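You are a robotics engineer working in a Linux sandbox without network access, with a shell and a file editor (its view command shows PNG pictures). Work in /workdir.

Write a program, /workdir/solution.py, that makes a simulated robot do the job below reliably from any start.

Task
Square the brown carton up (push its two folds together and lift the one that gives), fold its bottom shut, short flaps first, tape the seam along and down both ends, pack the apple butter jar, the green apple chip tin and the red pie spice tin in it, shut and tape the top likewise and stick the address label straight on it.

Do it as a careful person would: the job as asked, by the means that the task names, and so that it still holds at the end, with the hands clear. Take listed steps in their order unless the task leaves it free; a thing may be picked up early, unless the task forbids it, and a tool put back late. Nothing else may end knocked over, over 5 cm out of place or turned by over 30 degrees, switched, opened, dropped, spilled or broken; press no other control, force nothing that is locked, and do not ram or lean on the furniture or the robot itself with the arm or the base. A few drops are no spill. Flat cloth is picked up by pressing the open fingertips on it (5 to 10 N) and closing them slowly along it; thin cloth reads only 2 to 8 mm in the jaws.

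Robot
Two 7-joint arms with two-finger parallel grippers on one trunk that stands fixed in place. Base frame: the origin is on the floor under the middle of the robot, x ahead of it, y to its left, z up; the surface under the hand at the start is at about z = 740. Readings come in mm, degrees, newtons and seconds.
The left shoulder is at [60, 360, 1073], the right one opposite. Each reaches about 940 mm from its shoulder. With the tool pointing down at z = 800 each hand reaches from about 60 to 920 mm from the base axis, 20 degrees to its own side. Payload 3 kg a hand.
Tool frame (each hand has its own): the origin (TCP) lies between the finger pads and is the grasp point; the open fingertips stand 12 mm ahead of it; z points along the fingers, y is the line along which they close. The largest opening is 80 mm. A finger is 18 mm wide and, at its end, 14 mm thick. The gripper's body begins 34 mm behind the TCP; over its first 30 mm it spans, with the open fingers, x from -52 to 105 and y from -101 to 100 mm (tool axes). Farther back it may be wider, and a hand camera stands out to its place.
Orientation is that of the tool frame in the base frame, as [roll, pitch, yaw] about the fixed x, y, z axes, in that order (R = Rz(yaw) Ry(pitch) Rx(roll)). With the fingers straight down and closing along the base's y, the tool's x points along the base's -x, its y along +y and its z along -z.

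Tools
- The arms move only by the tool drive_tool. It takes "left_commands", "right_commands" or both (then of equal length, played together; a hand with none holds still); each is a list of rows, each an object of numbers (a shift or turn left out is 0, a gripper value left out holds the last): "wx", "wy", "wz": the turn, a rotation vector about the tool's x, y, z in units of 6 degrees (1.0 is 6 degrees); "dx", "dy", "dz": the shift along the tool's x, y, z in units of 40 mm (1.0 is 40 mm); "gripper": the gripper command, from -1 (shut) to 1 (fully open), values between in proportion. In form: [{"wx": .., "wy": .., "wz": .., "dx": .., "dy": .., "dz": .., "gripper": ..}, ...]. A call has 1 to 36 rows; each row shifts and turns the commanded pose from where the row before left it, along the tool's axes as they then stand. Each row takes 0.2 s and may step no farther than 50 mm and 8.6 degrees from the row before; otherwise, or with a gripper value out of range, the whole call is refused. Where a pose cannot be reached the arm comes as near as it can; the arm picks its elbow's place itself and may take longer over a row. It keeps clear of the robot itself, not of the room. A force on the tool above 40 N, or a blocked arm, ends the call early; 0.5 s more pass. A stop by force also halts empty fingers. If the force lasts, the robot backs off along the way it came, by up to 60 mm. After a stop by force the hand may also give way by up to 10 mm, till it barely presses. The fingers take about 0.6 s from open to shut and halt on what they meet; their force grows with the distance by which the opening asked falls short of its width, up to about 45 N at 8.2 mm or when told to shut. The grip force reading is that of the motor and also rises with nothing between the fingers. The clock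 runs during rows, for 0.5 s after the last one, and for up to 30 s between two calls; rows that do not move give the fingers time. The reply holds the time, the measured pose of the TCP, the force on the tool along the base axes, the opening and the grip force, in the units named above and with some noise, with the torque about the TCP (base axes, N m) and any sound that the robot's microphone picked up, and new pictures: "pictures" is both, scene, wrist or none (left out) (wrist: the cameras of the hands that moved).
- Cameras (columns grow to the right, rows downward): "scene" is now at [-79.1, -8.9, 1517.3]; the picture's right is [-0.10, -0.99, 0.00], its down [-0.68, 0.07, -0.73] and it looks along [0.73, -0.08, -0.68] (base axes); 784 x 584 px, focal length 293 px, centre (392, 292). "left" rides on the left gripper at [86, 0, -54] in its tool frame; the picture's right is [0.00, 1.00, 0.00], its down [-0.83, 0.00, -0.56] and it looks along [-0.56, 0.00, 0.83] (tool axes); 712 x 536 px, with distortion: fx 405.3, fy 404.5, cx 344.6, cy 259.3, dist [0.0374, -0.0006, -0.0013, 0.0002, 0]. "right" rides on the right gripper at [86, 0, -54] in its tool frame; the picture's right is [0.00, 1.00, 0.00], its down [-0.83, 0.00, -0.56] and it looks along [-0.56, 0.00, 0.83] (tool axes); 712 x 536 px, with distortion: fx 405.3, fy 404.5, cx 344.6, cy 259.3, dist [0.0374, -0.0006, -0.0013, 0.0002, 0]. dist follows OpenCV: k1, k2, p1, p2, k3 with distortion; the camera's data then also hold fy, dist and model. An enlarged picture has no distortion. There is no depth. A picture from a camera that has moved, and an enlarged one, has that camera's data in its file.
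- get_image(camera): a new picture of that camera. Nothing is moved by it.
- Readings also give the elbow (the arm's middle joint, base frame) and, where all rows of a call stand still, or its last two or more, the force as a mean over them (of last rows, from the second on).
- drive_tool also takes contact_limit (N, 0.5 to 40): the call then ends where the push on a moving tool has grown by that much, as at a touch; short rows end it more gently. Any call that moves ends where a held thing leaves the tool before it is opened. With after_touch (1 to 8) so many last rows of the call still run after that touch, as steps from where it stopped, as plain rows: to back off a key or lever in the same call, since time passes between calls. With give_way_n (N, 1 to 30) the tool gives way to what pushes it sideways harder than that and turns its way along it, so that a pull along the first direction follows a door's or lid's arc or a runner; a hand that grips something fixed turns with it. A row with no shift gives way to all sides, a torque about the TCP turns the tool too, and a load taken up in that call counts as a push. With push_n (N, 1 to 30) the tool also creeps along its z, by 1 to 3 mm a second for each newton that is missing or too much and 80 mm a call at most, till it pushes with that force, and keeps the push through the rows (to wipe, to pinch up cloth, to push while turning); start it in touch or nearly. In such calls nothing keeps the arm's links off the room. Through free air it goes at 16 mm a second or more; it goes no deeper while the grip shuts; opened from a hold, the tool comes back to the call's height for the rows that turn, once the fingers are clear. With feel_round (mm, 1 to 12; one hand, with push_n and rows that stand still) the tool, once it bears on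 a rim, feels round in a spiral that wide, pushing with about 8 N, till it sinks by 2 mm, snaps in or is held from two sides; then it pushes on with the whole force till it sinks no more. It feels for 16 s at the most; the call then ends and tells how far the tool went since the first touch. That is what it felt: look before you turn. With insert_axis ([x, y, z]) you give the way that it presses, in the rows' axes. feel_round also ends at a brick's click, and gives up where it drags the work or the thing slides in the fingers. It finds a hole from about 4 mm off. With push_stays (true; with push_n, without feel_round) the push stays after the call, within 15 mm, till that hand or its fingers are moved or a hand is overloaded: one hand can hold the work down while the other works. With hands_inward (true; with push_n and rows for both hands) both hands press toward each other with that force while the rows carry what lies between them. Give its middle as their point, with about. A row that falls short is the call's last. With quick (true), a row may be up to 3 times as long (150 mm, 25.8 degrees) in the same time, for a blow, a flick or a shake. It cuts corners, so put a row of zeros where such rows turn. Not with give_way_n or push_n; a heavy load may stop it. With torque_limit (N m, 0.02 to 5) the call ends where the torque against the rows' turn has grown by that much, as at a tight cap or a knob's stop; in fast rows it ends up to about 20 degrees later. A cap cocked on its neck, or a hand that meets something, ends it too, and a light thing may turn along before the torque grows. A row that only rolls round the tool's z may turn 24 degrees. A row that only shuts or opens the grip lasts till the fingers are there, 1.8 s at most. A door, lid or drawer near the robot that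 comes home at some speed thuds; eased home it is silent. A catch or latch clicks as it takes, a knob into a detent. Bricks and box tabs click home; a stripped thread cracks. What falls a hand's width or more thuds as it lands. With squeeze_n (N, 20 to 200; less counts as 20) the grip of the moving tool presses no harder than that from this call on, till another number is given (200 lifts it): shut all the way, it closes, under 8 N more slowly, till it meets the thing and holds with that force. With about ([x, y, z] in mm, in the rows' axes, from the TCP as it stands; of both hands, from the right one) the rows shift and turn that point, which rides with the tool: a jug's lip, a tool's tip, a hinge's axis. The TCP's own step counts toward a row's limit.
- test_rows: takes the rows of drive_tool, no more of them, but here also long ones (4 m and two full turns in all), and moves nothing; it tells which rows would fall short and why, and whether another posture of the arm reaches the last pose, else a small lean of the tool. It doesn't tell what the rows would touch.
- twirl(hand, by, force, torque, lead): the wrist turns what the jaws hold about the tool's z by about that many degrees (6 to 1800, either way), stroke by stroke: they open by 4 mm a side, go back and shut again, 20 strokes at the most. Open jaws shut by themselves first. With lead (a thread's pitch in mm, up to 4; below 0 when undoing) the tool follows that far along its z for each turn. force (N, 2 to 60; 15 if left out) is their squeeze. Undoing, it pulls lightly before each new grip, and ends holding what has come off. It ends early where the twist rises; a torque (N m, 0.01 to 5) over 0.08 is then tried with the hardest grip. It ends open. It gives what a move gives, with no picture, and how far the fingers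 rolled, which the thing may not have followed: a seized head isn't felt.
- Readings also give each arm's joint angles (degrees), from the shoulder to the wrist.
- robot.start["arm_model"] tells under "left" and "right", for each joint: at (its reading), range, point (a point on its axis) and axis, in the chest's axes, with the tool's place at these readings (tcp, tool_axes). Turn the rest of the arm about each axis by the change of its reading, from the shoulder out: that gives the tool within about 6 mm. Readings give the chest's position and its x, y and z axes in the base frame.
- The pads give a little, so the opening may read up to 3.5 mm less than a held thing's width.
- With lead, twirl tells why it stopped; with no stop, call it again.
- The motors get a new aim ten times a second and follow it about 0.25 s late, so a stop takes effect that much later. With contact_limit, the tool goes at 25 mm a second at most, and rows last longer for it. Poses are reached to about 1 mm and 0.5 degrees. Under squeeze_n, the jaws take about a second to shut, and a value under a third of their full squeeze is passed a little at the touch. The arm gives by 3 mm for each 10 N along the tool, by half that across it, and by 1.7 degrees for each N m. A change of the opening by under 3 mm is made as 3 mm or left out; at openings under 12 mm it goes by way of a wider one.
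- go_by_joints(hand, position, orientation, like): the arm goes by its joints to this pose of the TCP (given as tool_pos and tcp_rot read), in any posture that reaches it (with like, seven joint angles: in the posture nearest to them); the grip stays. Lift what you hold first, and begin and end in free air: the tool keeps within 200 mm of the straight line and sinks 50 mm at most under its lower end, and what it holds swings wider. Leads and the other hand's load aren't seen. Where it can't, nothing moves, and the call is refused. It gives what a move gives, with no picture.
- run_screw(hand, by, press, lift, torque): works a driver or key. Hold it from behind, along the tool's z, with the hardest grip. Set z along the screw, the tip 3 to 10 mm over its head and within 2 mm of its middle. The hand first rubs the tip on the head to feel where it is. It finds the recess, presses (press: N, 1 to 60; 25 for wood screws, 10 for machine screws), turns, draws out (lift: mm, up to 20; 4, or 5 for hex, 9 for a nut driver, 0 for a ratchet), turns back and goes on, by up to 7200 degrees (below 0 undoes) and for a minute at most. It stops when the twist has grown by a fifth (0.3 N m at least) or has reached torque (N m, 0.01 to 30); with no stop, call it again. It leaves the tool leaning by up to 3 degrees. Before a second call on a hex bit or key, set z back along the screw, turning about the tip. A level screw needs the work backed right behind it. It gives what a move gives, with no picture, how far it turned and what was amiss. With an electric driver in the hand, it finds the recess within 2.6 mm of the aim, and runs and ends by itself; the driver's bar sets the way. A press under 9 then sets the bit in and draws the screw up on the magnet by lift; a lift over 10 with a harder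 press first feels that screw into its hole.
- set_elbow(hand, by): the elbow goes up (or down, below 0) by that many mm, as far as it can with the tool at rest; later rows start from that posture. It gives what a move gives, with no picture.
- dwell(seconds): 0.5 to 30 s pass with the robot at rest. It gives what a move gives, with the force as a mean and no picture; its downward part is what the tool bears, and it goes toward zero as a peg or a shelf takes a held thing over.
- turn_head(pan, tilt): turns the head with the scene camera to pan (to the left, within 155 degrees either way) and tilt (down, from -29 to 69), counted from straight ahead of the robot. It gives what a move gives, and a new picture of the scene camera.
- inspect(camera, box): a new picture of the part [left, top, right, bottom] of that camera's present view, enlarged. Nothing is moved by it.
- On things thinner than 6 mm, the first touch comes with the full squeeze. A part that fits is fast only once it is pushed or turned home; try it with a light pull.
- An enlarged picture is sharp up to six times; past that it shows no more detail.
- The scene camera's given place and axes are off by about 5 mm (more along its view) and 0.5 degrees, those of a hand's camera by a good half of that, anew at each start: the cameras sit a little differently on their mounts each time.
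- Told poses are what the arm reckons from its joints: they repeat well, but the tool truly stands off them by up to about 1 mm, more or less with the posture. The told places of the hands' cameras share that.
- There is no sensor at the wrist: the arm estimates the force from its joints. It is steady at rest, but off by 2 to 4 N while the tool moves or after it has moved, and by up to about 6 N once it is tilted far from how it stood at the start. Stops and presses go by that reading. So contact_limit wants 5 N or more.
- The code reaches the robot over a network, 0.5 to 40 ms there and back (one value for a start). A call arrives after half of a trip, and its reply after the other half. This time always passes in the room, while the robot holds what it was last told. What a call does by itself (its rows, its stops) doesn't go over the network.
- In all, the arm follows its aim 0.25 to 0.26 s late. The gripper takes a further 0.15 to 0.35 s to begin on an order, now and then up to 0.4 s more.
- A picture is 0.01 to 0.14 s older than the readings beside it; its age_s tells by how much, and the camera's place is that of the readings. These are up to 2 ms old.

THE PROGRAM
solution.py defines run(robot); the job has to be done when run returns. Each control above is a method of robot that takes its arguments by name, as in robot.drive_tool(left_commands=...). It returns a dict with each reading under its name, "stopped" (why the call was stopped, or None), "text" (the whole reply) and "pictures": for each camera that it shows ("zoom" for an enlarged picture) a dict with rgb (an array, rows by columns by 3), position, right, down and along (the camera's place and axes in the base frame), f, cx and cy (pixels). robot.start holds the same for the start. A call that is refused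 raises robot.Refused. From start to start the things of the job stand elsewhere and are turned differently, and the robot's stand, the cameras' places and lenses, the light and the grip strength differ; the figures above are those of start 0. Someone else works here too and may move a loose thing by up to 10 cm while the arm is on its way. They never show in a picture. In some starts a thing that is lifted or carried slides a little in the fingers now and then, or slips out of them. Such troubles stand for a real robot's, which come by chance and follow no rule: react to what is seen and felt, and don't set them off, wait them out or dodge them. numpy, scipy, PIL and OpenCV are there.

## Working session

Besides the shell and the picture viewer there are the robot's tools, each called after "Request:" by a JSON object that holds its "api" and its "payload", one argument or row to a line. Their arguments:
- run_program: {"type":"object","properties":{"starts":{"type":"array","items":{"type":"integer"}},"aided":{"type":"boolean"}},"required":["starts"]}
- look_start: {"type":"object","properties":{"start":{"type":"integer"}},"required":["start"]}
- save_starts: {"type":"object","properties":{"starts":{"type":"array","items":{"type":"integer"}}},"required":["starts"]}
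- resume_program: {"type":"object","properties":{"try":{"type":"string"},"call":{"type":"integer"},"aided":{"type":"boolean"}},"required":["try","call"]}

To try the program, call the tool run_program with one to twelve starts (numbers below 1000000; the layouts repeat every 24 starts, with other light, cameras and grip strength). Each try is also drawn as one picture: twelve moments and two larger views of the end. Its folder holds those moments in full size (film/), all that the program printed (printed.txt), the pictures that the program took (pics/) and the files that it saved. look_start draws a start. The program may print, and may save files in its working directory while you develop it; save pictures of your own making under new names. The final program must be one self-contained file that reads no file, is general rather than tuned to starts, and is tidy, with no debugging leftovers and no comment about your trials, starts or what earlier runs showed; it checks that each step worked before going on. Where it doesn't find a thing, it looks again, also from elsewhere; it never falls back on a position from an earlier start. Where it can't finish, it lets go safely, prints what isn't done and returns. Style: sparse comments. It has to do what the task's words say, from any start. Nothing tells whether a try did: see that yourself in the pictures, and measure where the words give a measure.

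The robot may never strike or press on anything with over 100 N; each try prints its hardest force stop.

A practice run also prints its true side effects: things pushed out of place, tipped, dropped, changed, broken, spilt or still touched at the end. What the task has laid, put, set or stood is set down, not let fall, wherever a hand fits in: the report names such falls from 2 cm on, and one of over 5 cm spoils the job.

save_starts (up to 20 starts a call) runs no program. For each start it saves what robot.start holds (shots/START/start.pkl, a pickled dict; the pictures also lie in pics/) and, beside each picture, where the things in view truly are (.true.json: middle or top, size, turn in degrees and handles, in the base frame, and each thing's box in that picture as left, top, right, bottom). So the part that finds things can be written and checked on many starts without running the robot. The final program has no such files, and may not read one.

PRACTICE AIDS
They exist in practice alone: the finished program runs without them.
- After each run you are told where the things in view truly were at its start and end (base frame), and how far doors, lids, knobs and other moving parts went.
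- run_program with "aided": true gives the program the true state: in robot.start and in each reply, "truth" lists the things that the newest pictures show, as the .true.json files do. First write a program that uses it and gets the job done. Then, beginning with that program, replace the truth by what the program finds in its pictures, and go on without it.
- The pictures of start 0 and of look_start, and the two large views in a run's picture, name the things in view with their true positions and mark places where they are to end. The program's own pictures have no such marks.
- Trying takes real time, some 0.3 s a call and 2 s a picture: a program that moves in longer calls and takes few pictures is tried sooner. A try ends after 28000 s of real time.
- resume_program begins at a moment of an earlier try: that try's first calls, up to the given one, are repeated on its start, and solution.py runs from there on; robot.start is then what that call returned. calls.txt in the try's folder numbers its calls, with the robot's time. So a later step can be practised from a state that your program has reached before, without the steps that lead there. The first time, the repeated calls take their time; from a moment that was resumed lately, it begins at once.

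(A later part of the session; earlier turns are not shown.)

```bash
cd /workdir && cat src/j_pack.py src/k_label.py; cat dev/log.py; cat lib.py
```

```text
# ---------------------------------------------------------------- turning over and packing

def stands_on_end(job):
    """From the head, the carton looks much the same either way up, so a hand looks too."""
    shapes = (lambda p: carton_on_end(p[:3], p[3:]), lambda p: standing_carton(p[:3], p[3:], 90, False))
    job.arms.home()
    views = [job.eyes.zoom_at(job.box, 220, 260), job.eyes.look_over('left', job.box, 480, 130, job.box[2] + 180)]
    job.arms.home()
    for shifts in ((0,), (-70, 0, 70)):
        fits = [(*fit(shape, V(*job.box + shift, *OPEN), views, 'card', (30, 20, 10, 5, 3, 2), doubt=V(30, 30, 15, 2, 2, 2, 2)), k)
                for k, shape in enumerate(shapes) for shift in block(shifts, shifts, (0,))]
        found, share, k = max(fits, key=lambda f: f[1])
        if share > 0.6:
            job.box = found[:3]
            return k == 0
    raise Trouble('the carton is not seen standing')


def tip_on_end(job):
    """Two level hands take the carton by its long walls and turn it a quarter, its bottom going away."""
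    if stands_on_end(job) or not seam_taped(job, locate_standing(job, SHUT, close=True)[0]):
        return
    arms, start = job.arms, job.box.copy()
    ahead, left = heading(start[2]), heading(start[2] + 90)
    back, up = 62, 150
    reach = HALF_LENGTH + CARD / 2 + back
    end = V(job.site.work[0] + 60, max(100, job.site.work[1] + 40), TABLE)

    def hands(legs, off):
        """Each leg: the angle turned, the height of the grip and how far it has come to the end."""
        grip = level(start) - back * ahead
        return [[pose(grip + t * (end - grip) + z * Z + side * (85.5 + off) * left, rot(left, angle - 20) @ aim(-side * left, Z))
                 for angle, z, t in legs] for side in (1, -1)]

    arms.move(*hands([(0, 240, 0)], 55), jaws={'left': 34, 'right': 34})
    arms.move(*hands([(0, up, 0)], 16), step=25)
    arms.move(*hands([(0, up, 0)], -4), step=5, wait=2)
    way = [(a, up * cos(a) + reach * sin(a) + 14, a / 90) for a in range(0, 91, 10)]
    arms.move(*hands(way, -4), step=15, turn=6)
    arms.move(*hands([(90, reach - 1, 1)], -4), step=4, wait=1)
    arms.move(*hands([(90, reach - 1, 1)], 10), step=5)
    arms.move(*hands([(90, reach + 50, 1)], 30), step=25)
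    job.box = V(*(end + (LONG_HINGE + FLAP - up) * ahead)[:2], start[2])
    if not stands_on_end(job):
        raise Trouble('the carton has not turned over')


def stand_upright(job):
    arms, work = job.arms, job.site.work
    if stands_on_end(job):
        ahead = heading(job.box[2])
        T = hang_by_flap(job, level(job.box, TABLE + 2 * HALF_LENGTH + CARD / 2) - SHORT_HINGE * ahead, ahead)
        hanging = pose(level(job.box, TABLE + 270), down(job.box[2] + 90))
        U = pose(level(work, TABLE + 150) + HALF_LENGTH * heading(work[2]), down(work[2] + 90))
        way = [shifted(T, 50 * Z), between(shifted(T, 90 * Z), hanging, 0.5), hanging, shifted(U, 45 * Z)]
        arms.go('left', way, step=25, turn=6)
        arms.go('left', U, step=8, wait=2)
        arms.grip('left', 30)
        arms.go('left', shifted(U, 60 * Z), step=15)
        job.box = work.copy()
        if stands_on_end(job):
            raise Trouble('the carton has not come upright')
    job.bottom_up = False
    locate_standing(job, OPEN)


def spread_long_flaps(job):
    """Bends them outward, so that the hand's body can come down to the rim."""
    def at(hand, angle, off=0, up=0):
        inward = heading(job.box[2] + (-90 if hand == 'left' else 90))
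        along, inner = sin(angle) * inward + cos(angle) * Z, cos(angle) * inward - sin(angle) * Z
        point = level(job.box, job.rim() + up) - HALF_WIDTH * inward + 48 * along + (1.75 + off) * inner
        return touching(aim(sin(20) * inward - cos(20) * Z, -inward), point, inner)

    arms = job.arms
    locate_standing(job, job.flaps, close=True)
    arms.move(*[[at(h, 0, -30, 120), at(h, 0, 16, 50)] for h in HANDS], jaws={'left': 60, 'right': 60})
    arms.move(*[[at(h, 0, 16)] + [at(h, a) for a in range(-10, -101, -15)] for h in HANDS], step=10, wait=2)
    arms.move(*[[at(h, -70), at(h, -45, 5), at(h, -45, 5, 100), HOME[h]] for h in HANDS], step=25)
    locate_standing(job, SPREAD, OPEN)
    if job.flaps[[LEFT, RIGHT]].max() > -30:
        raise Trouble('the long flaps have not stayed spread')


def erect_long_flaps(job):
    """Pushes them just past upright; they spring back to lean out a little, clear of the short flaps."""
    def at(hand, angle, off=0, up=0):
        inward = heading(job.box[2] + (-90 if hand == 'left' else 90))
        along, outer = sin(angle) * inward + cos(angle) * Z, sin(angle) * Z - cos(angle) * inward
        R = aim(sin(22) * inward - cos(22) * Z, -inward)
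        point = level(job.box, job.rim() + up) - (HALF_WIDTH + off) * inward + 52 * along + 1.75 * outer
        return pose(point - R @ V(-9, 0, TIP), R)

    arms = job.arms
    locate_standing(job, job.flaps)
    arms.move(*[[at(h, -50, 35, 100), at(h, -50, 35)] for h in HANDS], jaws={'left': 60, 'right': 60}, step=30)
    arms.move(*[[at(h, a) for a in np.linspace(-50, 7, 6)] for h in HANDS], step=12, wait=2)
    arms.move(*[[at(h, -38), at(h, -38, 20, 100), HOME[h]] for h in HANDS], step=25)
    locate_standing(job, SPREAD / 4, SPREAD)
    if job.flaps[[LEFT, RIGHT]].min() < -25:
        raise Trouble('the long flaps have not come up')


def goods_inside(job):
    """The goods seen in the open carton, each with its place along it."""
    view = job.eyes.look_over('left', job.box, 350, 100, job.box[2] + 180)
    inside = {}
    for good in GOODS:
        plan = Plan((job.box[0] - 100, job.box[0] + 100), (job.box[1] - 70, job.box[1] + 70), TABLE + good.height)
        for blob in plan.blobs(plan.tone(view, good.colour) > 0.5, 500, 14)[:1]:
            place, share = fit(lambda p: placed(pose(6 * Z), lid(good, p)), blob.mean(0), [view], good.colour)
            inside[good] = level((place if share > 0.5 else blob.mean(0)) - job.box[:2], 0) @ heading(job.box[2])
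    return inside


def pack_good(good, job):
    """The jar goes to the far end, the green tin to the near one and the small red tin between them."""
    arms = job.arms
    locate_standing(job, job.flaps)
    inside = goods_inside(job) if job.lifted == good else job.packed
    if good not in inside:
        locate_goods(job)
        if packing_clasp(good, job.obstacles()) is None:
            put_aside(job, list(job.goods))
            raise Trouble(f'there was no room for the hand at the {good.name}')
        take_good(job, good, approach(job, good, packing_clasp(good, job.obstacles())))
        job.lifted = good
        lower_into_box(job, good, np.mean(list(inside.values())) if len(inside) == 2 else good.along)
        inside = goods_inside(job)
    if good not in inside:
        raise Trouble(f'the {good.name} is not seen in the carton')
    job.packed = inside
    del job.goods[good]


def lower_into_box(job, good, along):
    """Goes as deep as the hand's body lets it, which comes to lie on the spread flaps."""
    arms, T, width = job.arms, job.arms.aimed['left'], job.arms.opening('left')
    z = job.rim() + 2 - 37 * cos(good.tilt) + 22 * abs(sin(good.tilt))
    high = job.rim() + FLAP + good.height + 15
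    arms.go('left', pose(level(T[:3, 3], high), T[:3, :3]), step=25)
    for across in (0, 12, -12):
        U = clasp_pose((*job.on_box(along, across, z), job.box[2] + 180, good.tilt))
        arms.go('left', [pose(level(U[:3, 3], max(z + 62, arms.aimed['left'][2, 3])), U[:3, :3]), shifted(U, 62 * Z)], step=25, wait=1)
        if not holds(arms, good):
            raise Trouble(f'the {good.name} slipped out of the fingers')
        if not arms.go('left', U, step=5, wait=1, contact_limit=14) or arms.pose('left')[2, 3] < z + 12:
            break
        arms.go('left', shifted(U, 62 * Z), step=15)
    else:
        raise Trouble(f'there is no room for the {good.name} in the carton')
    push = 12 if abs(good.tilt) > 10 else 20
    arms.go('left', [], wait=5, push_n=push, push_stays=True)
    arms.go('left', [], jaws=width + 12, wait=5, push_n=push)
    arms.sync('left')
    arms.go('left', pose(level(U[:3, 3], high), U[:3, :3]), step=25)


# ---------------------------------------------------------------- the label

LABEL_ACROSS = -28  # as on the leaflet, it lies toward the front wall


# skew: how far the fingers are turned from the label's length, in the plane of their pads
Pinch = namedtuple('Pinch', 'hand skew')


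def pinch_at(pinch, tip, azimuth, pitch):
    """One finger over the other, their tips at that point and the camera on the arm's own side."""
    R = aim(cos(pitch) * heading(azimuth) - sin(pitch) * Z, heading(azimuth + (90 if pinch.hand == 'left' else -90)))
    R = rot(sin(pitch) * heading(azimuth) + cos(pitch) * Z, pinch.skew) @ R
    return pose(tip - TIP * R[:, 2], R)


def locate_label(job):
    arms, place = job.arms, job.eyes.search('address label', find_label, 'right')
    hand = 'right' if leeway('right', camera_over(place, 270, 110, place[2] + 180)) > 8 else 'left'
    if hand == 'left':
        arms.go('right', ASIDE)
    view = job.eyes.look_over(hand, place, 270, 110, place[2] + 180)
    arms.home(hand)
    place = best_fit(label_sheet, [place], view, 'white', 0.6, reaches=(8, 4, 2))
    if place is None:
        raise Trouble('the address label is not where it was')
    job.label = place


def at_feeder(job, pinch, along, dz):
    place = job.label
    return pinch_at(pinch, level(place, LABEL_Z + dz) + (along - 41) * heading(place[2]), place[2], 42)


def at_carton(job, pinch, along, dz):
    return pinch_at(pinch, job.on_box(54 + along, LABEL_ACROSS, job.rim() + 2 + dz), job.box[2], 40)


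def choose_pinch(job):
    """Turns a wrist over above the carton, and finds a pinch in which it gets to the feeder and back."""
    def room_in_joints(hand):
        return wrist_over(hand, at_feeder(job, Pinch(hand, 0), -14, 0))[0]

    arms = job.arms
    for hand in sorted(HANDS, key=room_in_joints, reverse=True):
        with contextlib.suppress(OutOfReach):
            if hand == 'left':
                arms.go('right', ASIDE)
            T = at_carton(job, Pinch(hand, 0), -90, 165)
            arms.swing(hand, T, wrist_over(hand, T)[1])
            for pinch in (Pinch(hand, skew) for skew in (0, -8, -15, 8, 15, -22)):
                way = [at_feeder(job, pinch, *leg) for leg in ((10, 150), (-24, 45), (-24, 0), (0, 0), (46, 112), (46, 162))]
                way += [at_carton(job, pinch, *leg) for leg in ((-57, 130), (-57, 76), (-93, 19), (-130, 24))]
                if arms.reaches(hand, way):
                    return pinch
        arms.home(hand)
    raise Trouble('neither hand gets at the address label')


def take_label(job):
    """Pinches the end that stands out from the feeder and peels the label back off its liner."""
    def white_on_feeder():
        points = carry(standing(job.label, LABEL_Z), block(range(-20, 41, 5), range(-25, 26, 5), (0,)))
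        return share_of(job.eyes.look(hand), 'white', points)

    locate_label(job)
    pinch = choose_pinch(job)
    arms, hand, at = job.arms, pinch.hand, partial(at_feeder, job, pinch)
    arms.go(hand, [at(10, 150), at(-14, 45)], jaws=40, step=25)
    arms.go(hand, [at(-14, 3), at(0, 0)], step=8, wait=1)
    before = white_on_feeder()
    if before < 0.25:
        raise Trouble('the address label is not under the fingers')
    arms.go(hand, at(4.5, 15), jaws=26, step=3, wait=1)
    arms.grip(hand, 0, wait=3)
    arms.go(hand, [at(n - n * cos(45), n * sin(45)) for n in (48, 88, 128, 158)], step=8, wait=2)
    if white_on_feeder() > before / 2:
        arms.grip(hand, 40)
        raise Trouble('the address label has stayed on the feeder')
    return pinch


def stick_label(job):
    """Lets the hanging end land first and lays the rest down from there."""
    locate_standing(job, SHUT, close=True)
    pinch = job.attempt(take_label)
    arms, hand, at = job.arms, pinch.hand, partial(at_carton, job, pinch)
    arms.go(hand, [shifted(arms.aimed[hand], 50 * Z), at(-57, 130), at(-57, 88)], step=25, wait=3)
    arms.go(hand, [at(-57, 76), at(-68, 66), at(-80, 47), at(-89, 28), at(-93, 19)], step=4, wait=1)
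    arms.grip(hand, 20, wait=3)
    arms.go(hand, [at(-105, 21), at(-125, 24)], step=3, wait=1)
    arms.go(hand, at(-130, 70), step=10)


def label_on_top(job):
    """The label's place on the carton: along, across and the angle to the seam."""
    view = locate_standing(job, SHUT, close=True)[1]
    top = standing(job.box, job.rim() + 2)
    plan = Plan((job.box[0] - 110, job.box[0] + 110), (job.box[1] - 80, job.box[1] + 80), top[2, 3])
    sheets = plan.blobs((plan.tone(view, 'card') < 0.3) & (plan.tone(view, 'white') > 0.55), 4000, 10, 14)
    starts = [V(0, LABEL_ACROSS, 0)] + [V(*carry(inverse(top), level(m))[:2], wrap(a - job.box[2], 180))
                                        for m, a, _, _ in map(rectangle, sheets[:1])]
    place = best_fit(lambda p: placed(top @ pose(-LABEL_Z * Z), label_sheet(p)), starts, view, 'white', 0.6)
    if place is None:
        raise Trouble('the address label is not seen on the carton')
    return place


def press_label(job):
    arms = job.arms
    along, across, _ = label_on_top(job)
    for offset in (42, 14, -14, -42):
        T = pose(job.on_box(along + offset, across, job.rim() + 2 + TIP), down(job.box[2] + 180))
        arms.go('left', shifted(T, 14 * Z), jaws=30, step=25)
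        arms.go('left', shifted(T, -4 * Z), step=5, wait=2)
        arms.go('left', shifted(T, 14 * Z), step=8)
    skew = label_on_top(job)[2]
    if abs(skew) > 5:
        print(f'The label lies {abs(skew):.0f} degrees askew.')


# ---- dev logging
import json as _json, traceback as _tb
np.set_printoptions(precision=1, suppress=True, linewidth=200)
SEEN = {}
LOG = open('log.txt', 'w')
def log(*a): print(*a, file=LOG, flush=True)
def both(*a): print(*a); log(*a)
class Spy:
    def __init__(self, robot): self.r, self.n, self.start, self.t, self.Refused = robot, 0, robot.start, 0, robot.Refused
    def __getattr__(self, name):
        def f(**kw):
            r = getattr(self.r, name)(**kw); self.n += 1; self.t = r.get('time_s', self.t)
            T = {t['name']: t for t in r.get('truth', [])}
            who = [f'{x.name}:{x.lineno}' for x in _tb.extract_stack()[:-1] if x.name not in ('call', 'move', 'go', 'grip', 'look', 'zoom', 'zoom_at', 'attempt', 'run', '<module>', '_run_code', '_run_module_as_main', 'run_path', '_run_module_code')][-2:]
            s = f'{self.n + BASE} [{self.t:.1f}] {name[:5]} ' + '>'.join(who)
            if name in ('inspect', 'get_image'):
                SEEN.clear(); SEEN.update(T)
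                c = T.get('brown carton')
                s += ' ' + ' '.join(f"{n[13:].replace(' flap','').replace('bottom','B').replace('top','T')}={v['now']}" for n, v in sorted(T.items()) if 'now' in v and abs(v['now']) > .9 and 'back wall' not in n) + (f" {c['centre']} {c['yaw']} {c['tilt']}" if c else '')
            elif name != 'test_rows':
                for h in HANDS:
                    if h + '_commands' in kw or kw.get('hand') == h or name == 'dwell':
                        s += f" |{h[0]} p" + ','.join(f'{v:.1f}' for v in r[h+'_tool_pos']) + ' F' + ','.join(f'{v:.1f}' for v in r[h+'_force']) + (' T' + ','.join(f'{v:.2f}' for v in r[h+'_torque']) if 'tape' in s or 'bear' in s or 'exp' in s else '') + f" o{r[h+'_opening']:.1f} g{r[h+'_grasp_force']:.0f} q" + ','.join(f'{v:.0f}' for v in r[h+'_joint angles'])
                if r['stopped']: s += f" STOP {r['stopped']}"
                s += ' ' + ' '.join(l[:170] for l in r['text'].split('\n') if not l.startswith(('time_s','left_','right_','left joints','right joints','chest','head','stops so far','stopped in','hardest')))
            log(s)
            return r
        return f
def dump(job, name, n):
    d = dict(lenses={k: (l.grey.tolist(), l.error.tolist()) for k, l in job.eyes.lenses.items()},
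             table=[float(job.eyes.table.front), float(job.eyes.table.left), None if job.eyes.table.leaflet is None else job.eyes.table.leaflet.tolist()],
             goods={g.name: list(map(float, p)) for g, p in job.goods.items()}, site=[job.site.work.tolist(), job.site.flat.tolist(), float(job.site.shelf)],
             call=n, stage=name, bottom_up=job.bottom_up, flaps=list(map(float, job.flaps)), packed={g.name: float(a) for g, a in job.packed.items()}, **{k: getattr(job, k).tolist() for k in ('box', 'gun', 'gun_home', 'label') if getattr(job, k) is not None})
    _json.dump(d, open(f'state_{name}.json', 'w'))
def restore(job, d):
    for k, (g, e) in d['lenses'].items(): job.eyes.lenses[k].grey, job.eyes.lenses[k].error = V(*g), V(*e)
    t = d['table']; job.eyes.table = Table(t[0], t[1], None if t[2] is None else np.array(t[2]))
    job.goods = {g: V(*d['goods'][g.name]) for g in GOODS if g.name in d['goods']}
    job.site = Site(V(*d['site'][0]), V(*d['site'][1]), d['site'][2])
    for k in ('box', 'gun', 'gun_home', 'label'): setattr(job, k, V(*d[k]) if k in d else None)
    job.bottom_up = d.get('bottom_up', True); job.flaps = V(*d.get('flaps', OPEN)); job.packed = {g: d['packed'][g.name] for g in GOODS if g.name in d.get('packed', {})}
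    job.eyes.wide = job.eyes.look('scene')
_locate_box = Job.locate_box
def _logged_box(self, name, *a, **k):
    r = _locate_box(self, name, *a, **k); log('      box', name, self.box, r[0]); return r
Job.locate_box = _logged_box
_print = print
def print(*a, **k):
    _print(*a, **k)
    if 'file' not in k: log('!!', *a)
def both(*a): print(*a)
def _wrap(name, show=lambda a, r: r):
    f = globals()[name]
    def g(*a, **k):
        r = f(*a, **k); log('      ' + name, show(a, r)); return r
    globals()[name] = g
_wrap('choose_pinch'); _wrap('look_for'); _wrap('plan_raising', lambda a, r: r and np.array(r)); _wrap('plan_aside', lambda a, r: np.array(r[1:])); _wrap('locate_standing', lambda a, r: a[0].flaps); _wrap('taped'); _wrap('label_on_top'); _wrap('goods_inside', lambda a, r: {g.colour: round(float(v), 1) for g, v in r.items()})
NAMES = 'look room square stand fold1 tape1 tip upright spread jar green red erect fold2 tape2 label press gunback'.split()
def run_stages(robot, state=None, last=None):
    spy = Spy(robot); job = Job(spy); stages = list(zip(NAMES, STEPS))
    if state:
        restore(job, state); stages = stages[NAMES.index(state['stage']) + 1:]
    for name, (_, f, tries) in stages:
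        try: job.attempt(f, tries)
        except Exception as t:
            print(f'FAILED {name} at call {spy.n + BASE}: {t!r}'); log(_tb.format_exc()); return job
        dump(job, name, spy.n + BASE); log(f'== {name} done, call {spy.n + BASE}, t={spy.t:.0f} box {job.box}')
        if name == last: break
    print(f'done to {name}, call {spy.n + BASE}')
    return job
_put = put_gun_down
def put_gun_down(job):
    job.eyes.look('right'); _put(job)
_hold = hold_flaps
def hold_flaps(job):
    job.eyes.look('right'); _hold(job)
_fit = fit
def fit(*a, **k):
    r = _fit(*a, **k)
    if len(a[1]) == 7: log('      fit7', r[0], '%.2f' % r[1])
    return r
import glob, json, os, sys, time, pickle
for f in sorted(glob.glob('/workdir/src/[a-y]_*.py')): exec(compile(open(f).read(), f, 'exec'))
import tools
np.set_printoptions(precision=1, suppress=True, linewidth=200)
def draw(view, solids, img=None, col=(0,255,255)):
    img = np.clip(view.rgb,0,255).astype(np.uint8) if img is None else img
    for s in solids:
        h = cv2.convexHull(view.project(s).astype(np.float32))
        cv2.polylines(img, [np.round(h*16).astype(np.int32)], True, col, 1, cv2.LINE_AA, 4)
    return img
def show(view, colour, solids, reach=4, k=2, tone=False):
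    t=view.tone(colour); o=Outline(view,t,solids,reach); uv=o.points(np.vstack(solids))
    img=(np.dstack([t]*3)*200 if tone else np.clip(view.rgb,0,255)).astype(np.uint8)
    img=cv2.resize(img,None,fx=k,fy=k,interpolation=cv2.INTER_LINEAR)
    for a,b,keep in zip(uv,o.edge,o.keep):
        if keep:
            cv2.circle(img,tuple(((a+.5)*k).astype(int)),1,(0,255,255),-1); cv2.circle(img,tuple(((b+.5)*k).astype(int)),1,(255,0,0),-1)
    lo=np.maximum(uv.min(0)-25,0).astype(int)*k; hi=(uv.max(0)+25).astype(int)*k
    return img[lo[1]:hi[1],lo[0]:hi[0]]
def sheet(ims,cols,w,name='v/a.png'):
    ims=[cv2.resize(a,(w,int(a.shape[0]*w/a.shape[1])),interpolation=cv2.INTER_AREA) for a in ims]
    rows=[]
    for i in range(0,len(ims),cols):
        r=ims[i:i+cols]; h=max(a.shape[0] for a in r); row=np.zeros((h,w*cols,3),np.uint8)
        for j,a in enumerate(r): row[:a.shape[0],j*w:(j+1)*w]=a
        rows.append(row)
    tools.save('/workdir/'+name,np.vstack(rows))
def true_things(i):
    T={}
    for f in glob.glob(f'/workdir/shots/{i%24}/pics/*.true.json'):
        for t in json.load(open(f))['things']: T[t['name']]=t
    return T
def true_flat(i):
    T=true_things(i)
    if 'brown carton' in T: c=T['brown carton']; return V(*(V(*c['centre'])+70*heading(c['yaw']))[:2],c['yaw'])
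    c=T['brown carton inside']; y=c['yaw']; p=V(*c.get('centre',c.get('top')))+45*heading(y+90)+70*heading(y); return V(p[0],p[1],y)
def pics(d,kind): return [tools.load(f) for f in sorted(glob.glob(f'/workdir/{d}/pics/*_{kind}.png')) if not os.path.basename(f).startswith('000')]
def state(run, stage='look'): return json.load(open(glob.glob(f'/workdir/runs/{run}/state_{stage}.json')[0]))
def view_of(run, name):
    cam = name.split('_')[1]; cam = 'scene' if cam == 'zoom' else cam
    L = Lens(6, .6); g, e = state(run)['lenses'][cam]; L.grey, L.error = V(*g), V(*e)
    return View(tools.load(f'/workdir/runs/{run}/pics/{name}.png'), L)
import re
def shots(run):
    """[(log line index, picture name)] for every picture the program took, and the log lines"""
    L = open(f'/workdir/runs/{run}/log.txt').read().split('\n')
    idx = [i for i, l in enumerate(L) if re.match(r'\d+ \[[\d.]+\] (get_i|inspe|turn_)', l)]
    names = sorted((os.path.basename(f)[:-4] for f in glob.glob(f'/workdir/runs/{run}/pics/*.png') if not os.path.basename(f).startswith('000')), key=lambda s: int(s.split('_')[0]))
    assert len(idx) == len(names), (len(idx), len(names))
    return list(zip(idx, names)), L
def nums(s): return V(*map(float, re.findall(r'-?\d+\.?\d*', s)))
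class FakeJob(Job):
    def __init__(self, box, bottom_up): self.box, self.bottom_up = V(*box), bottom_up
```

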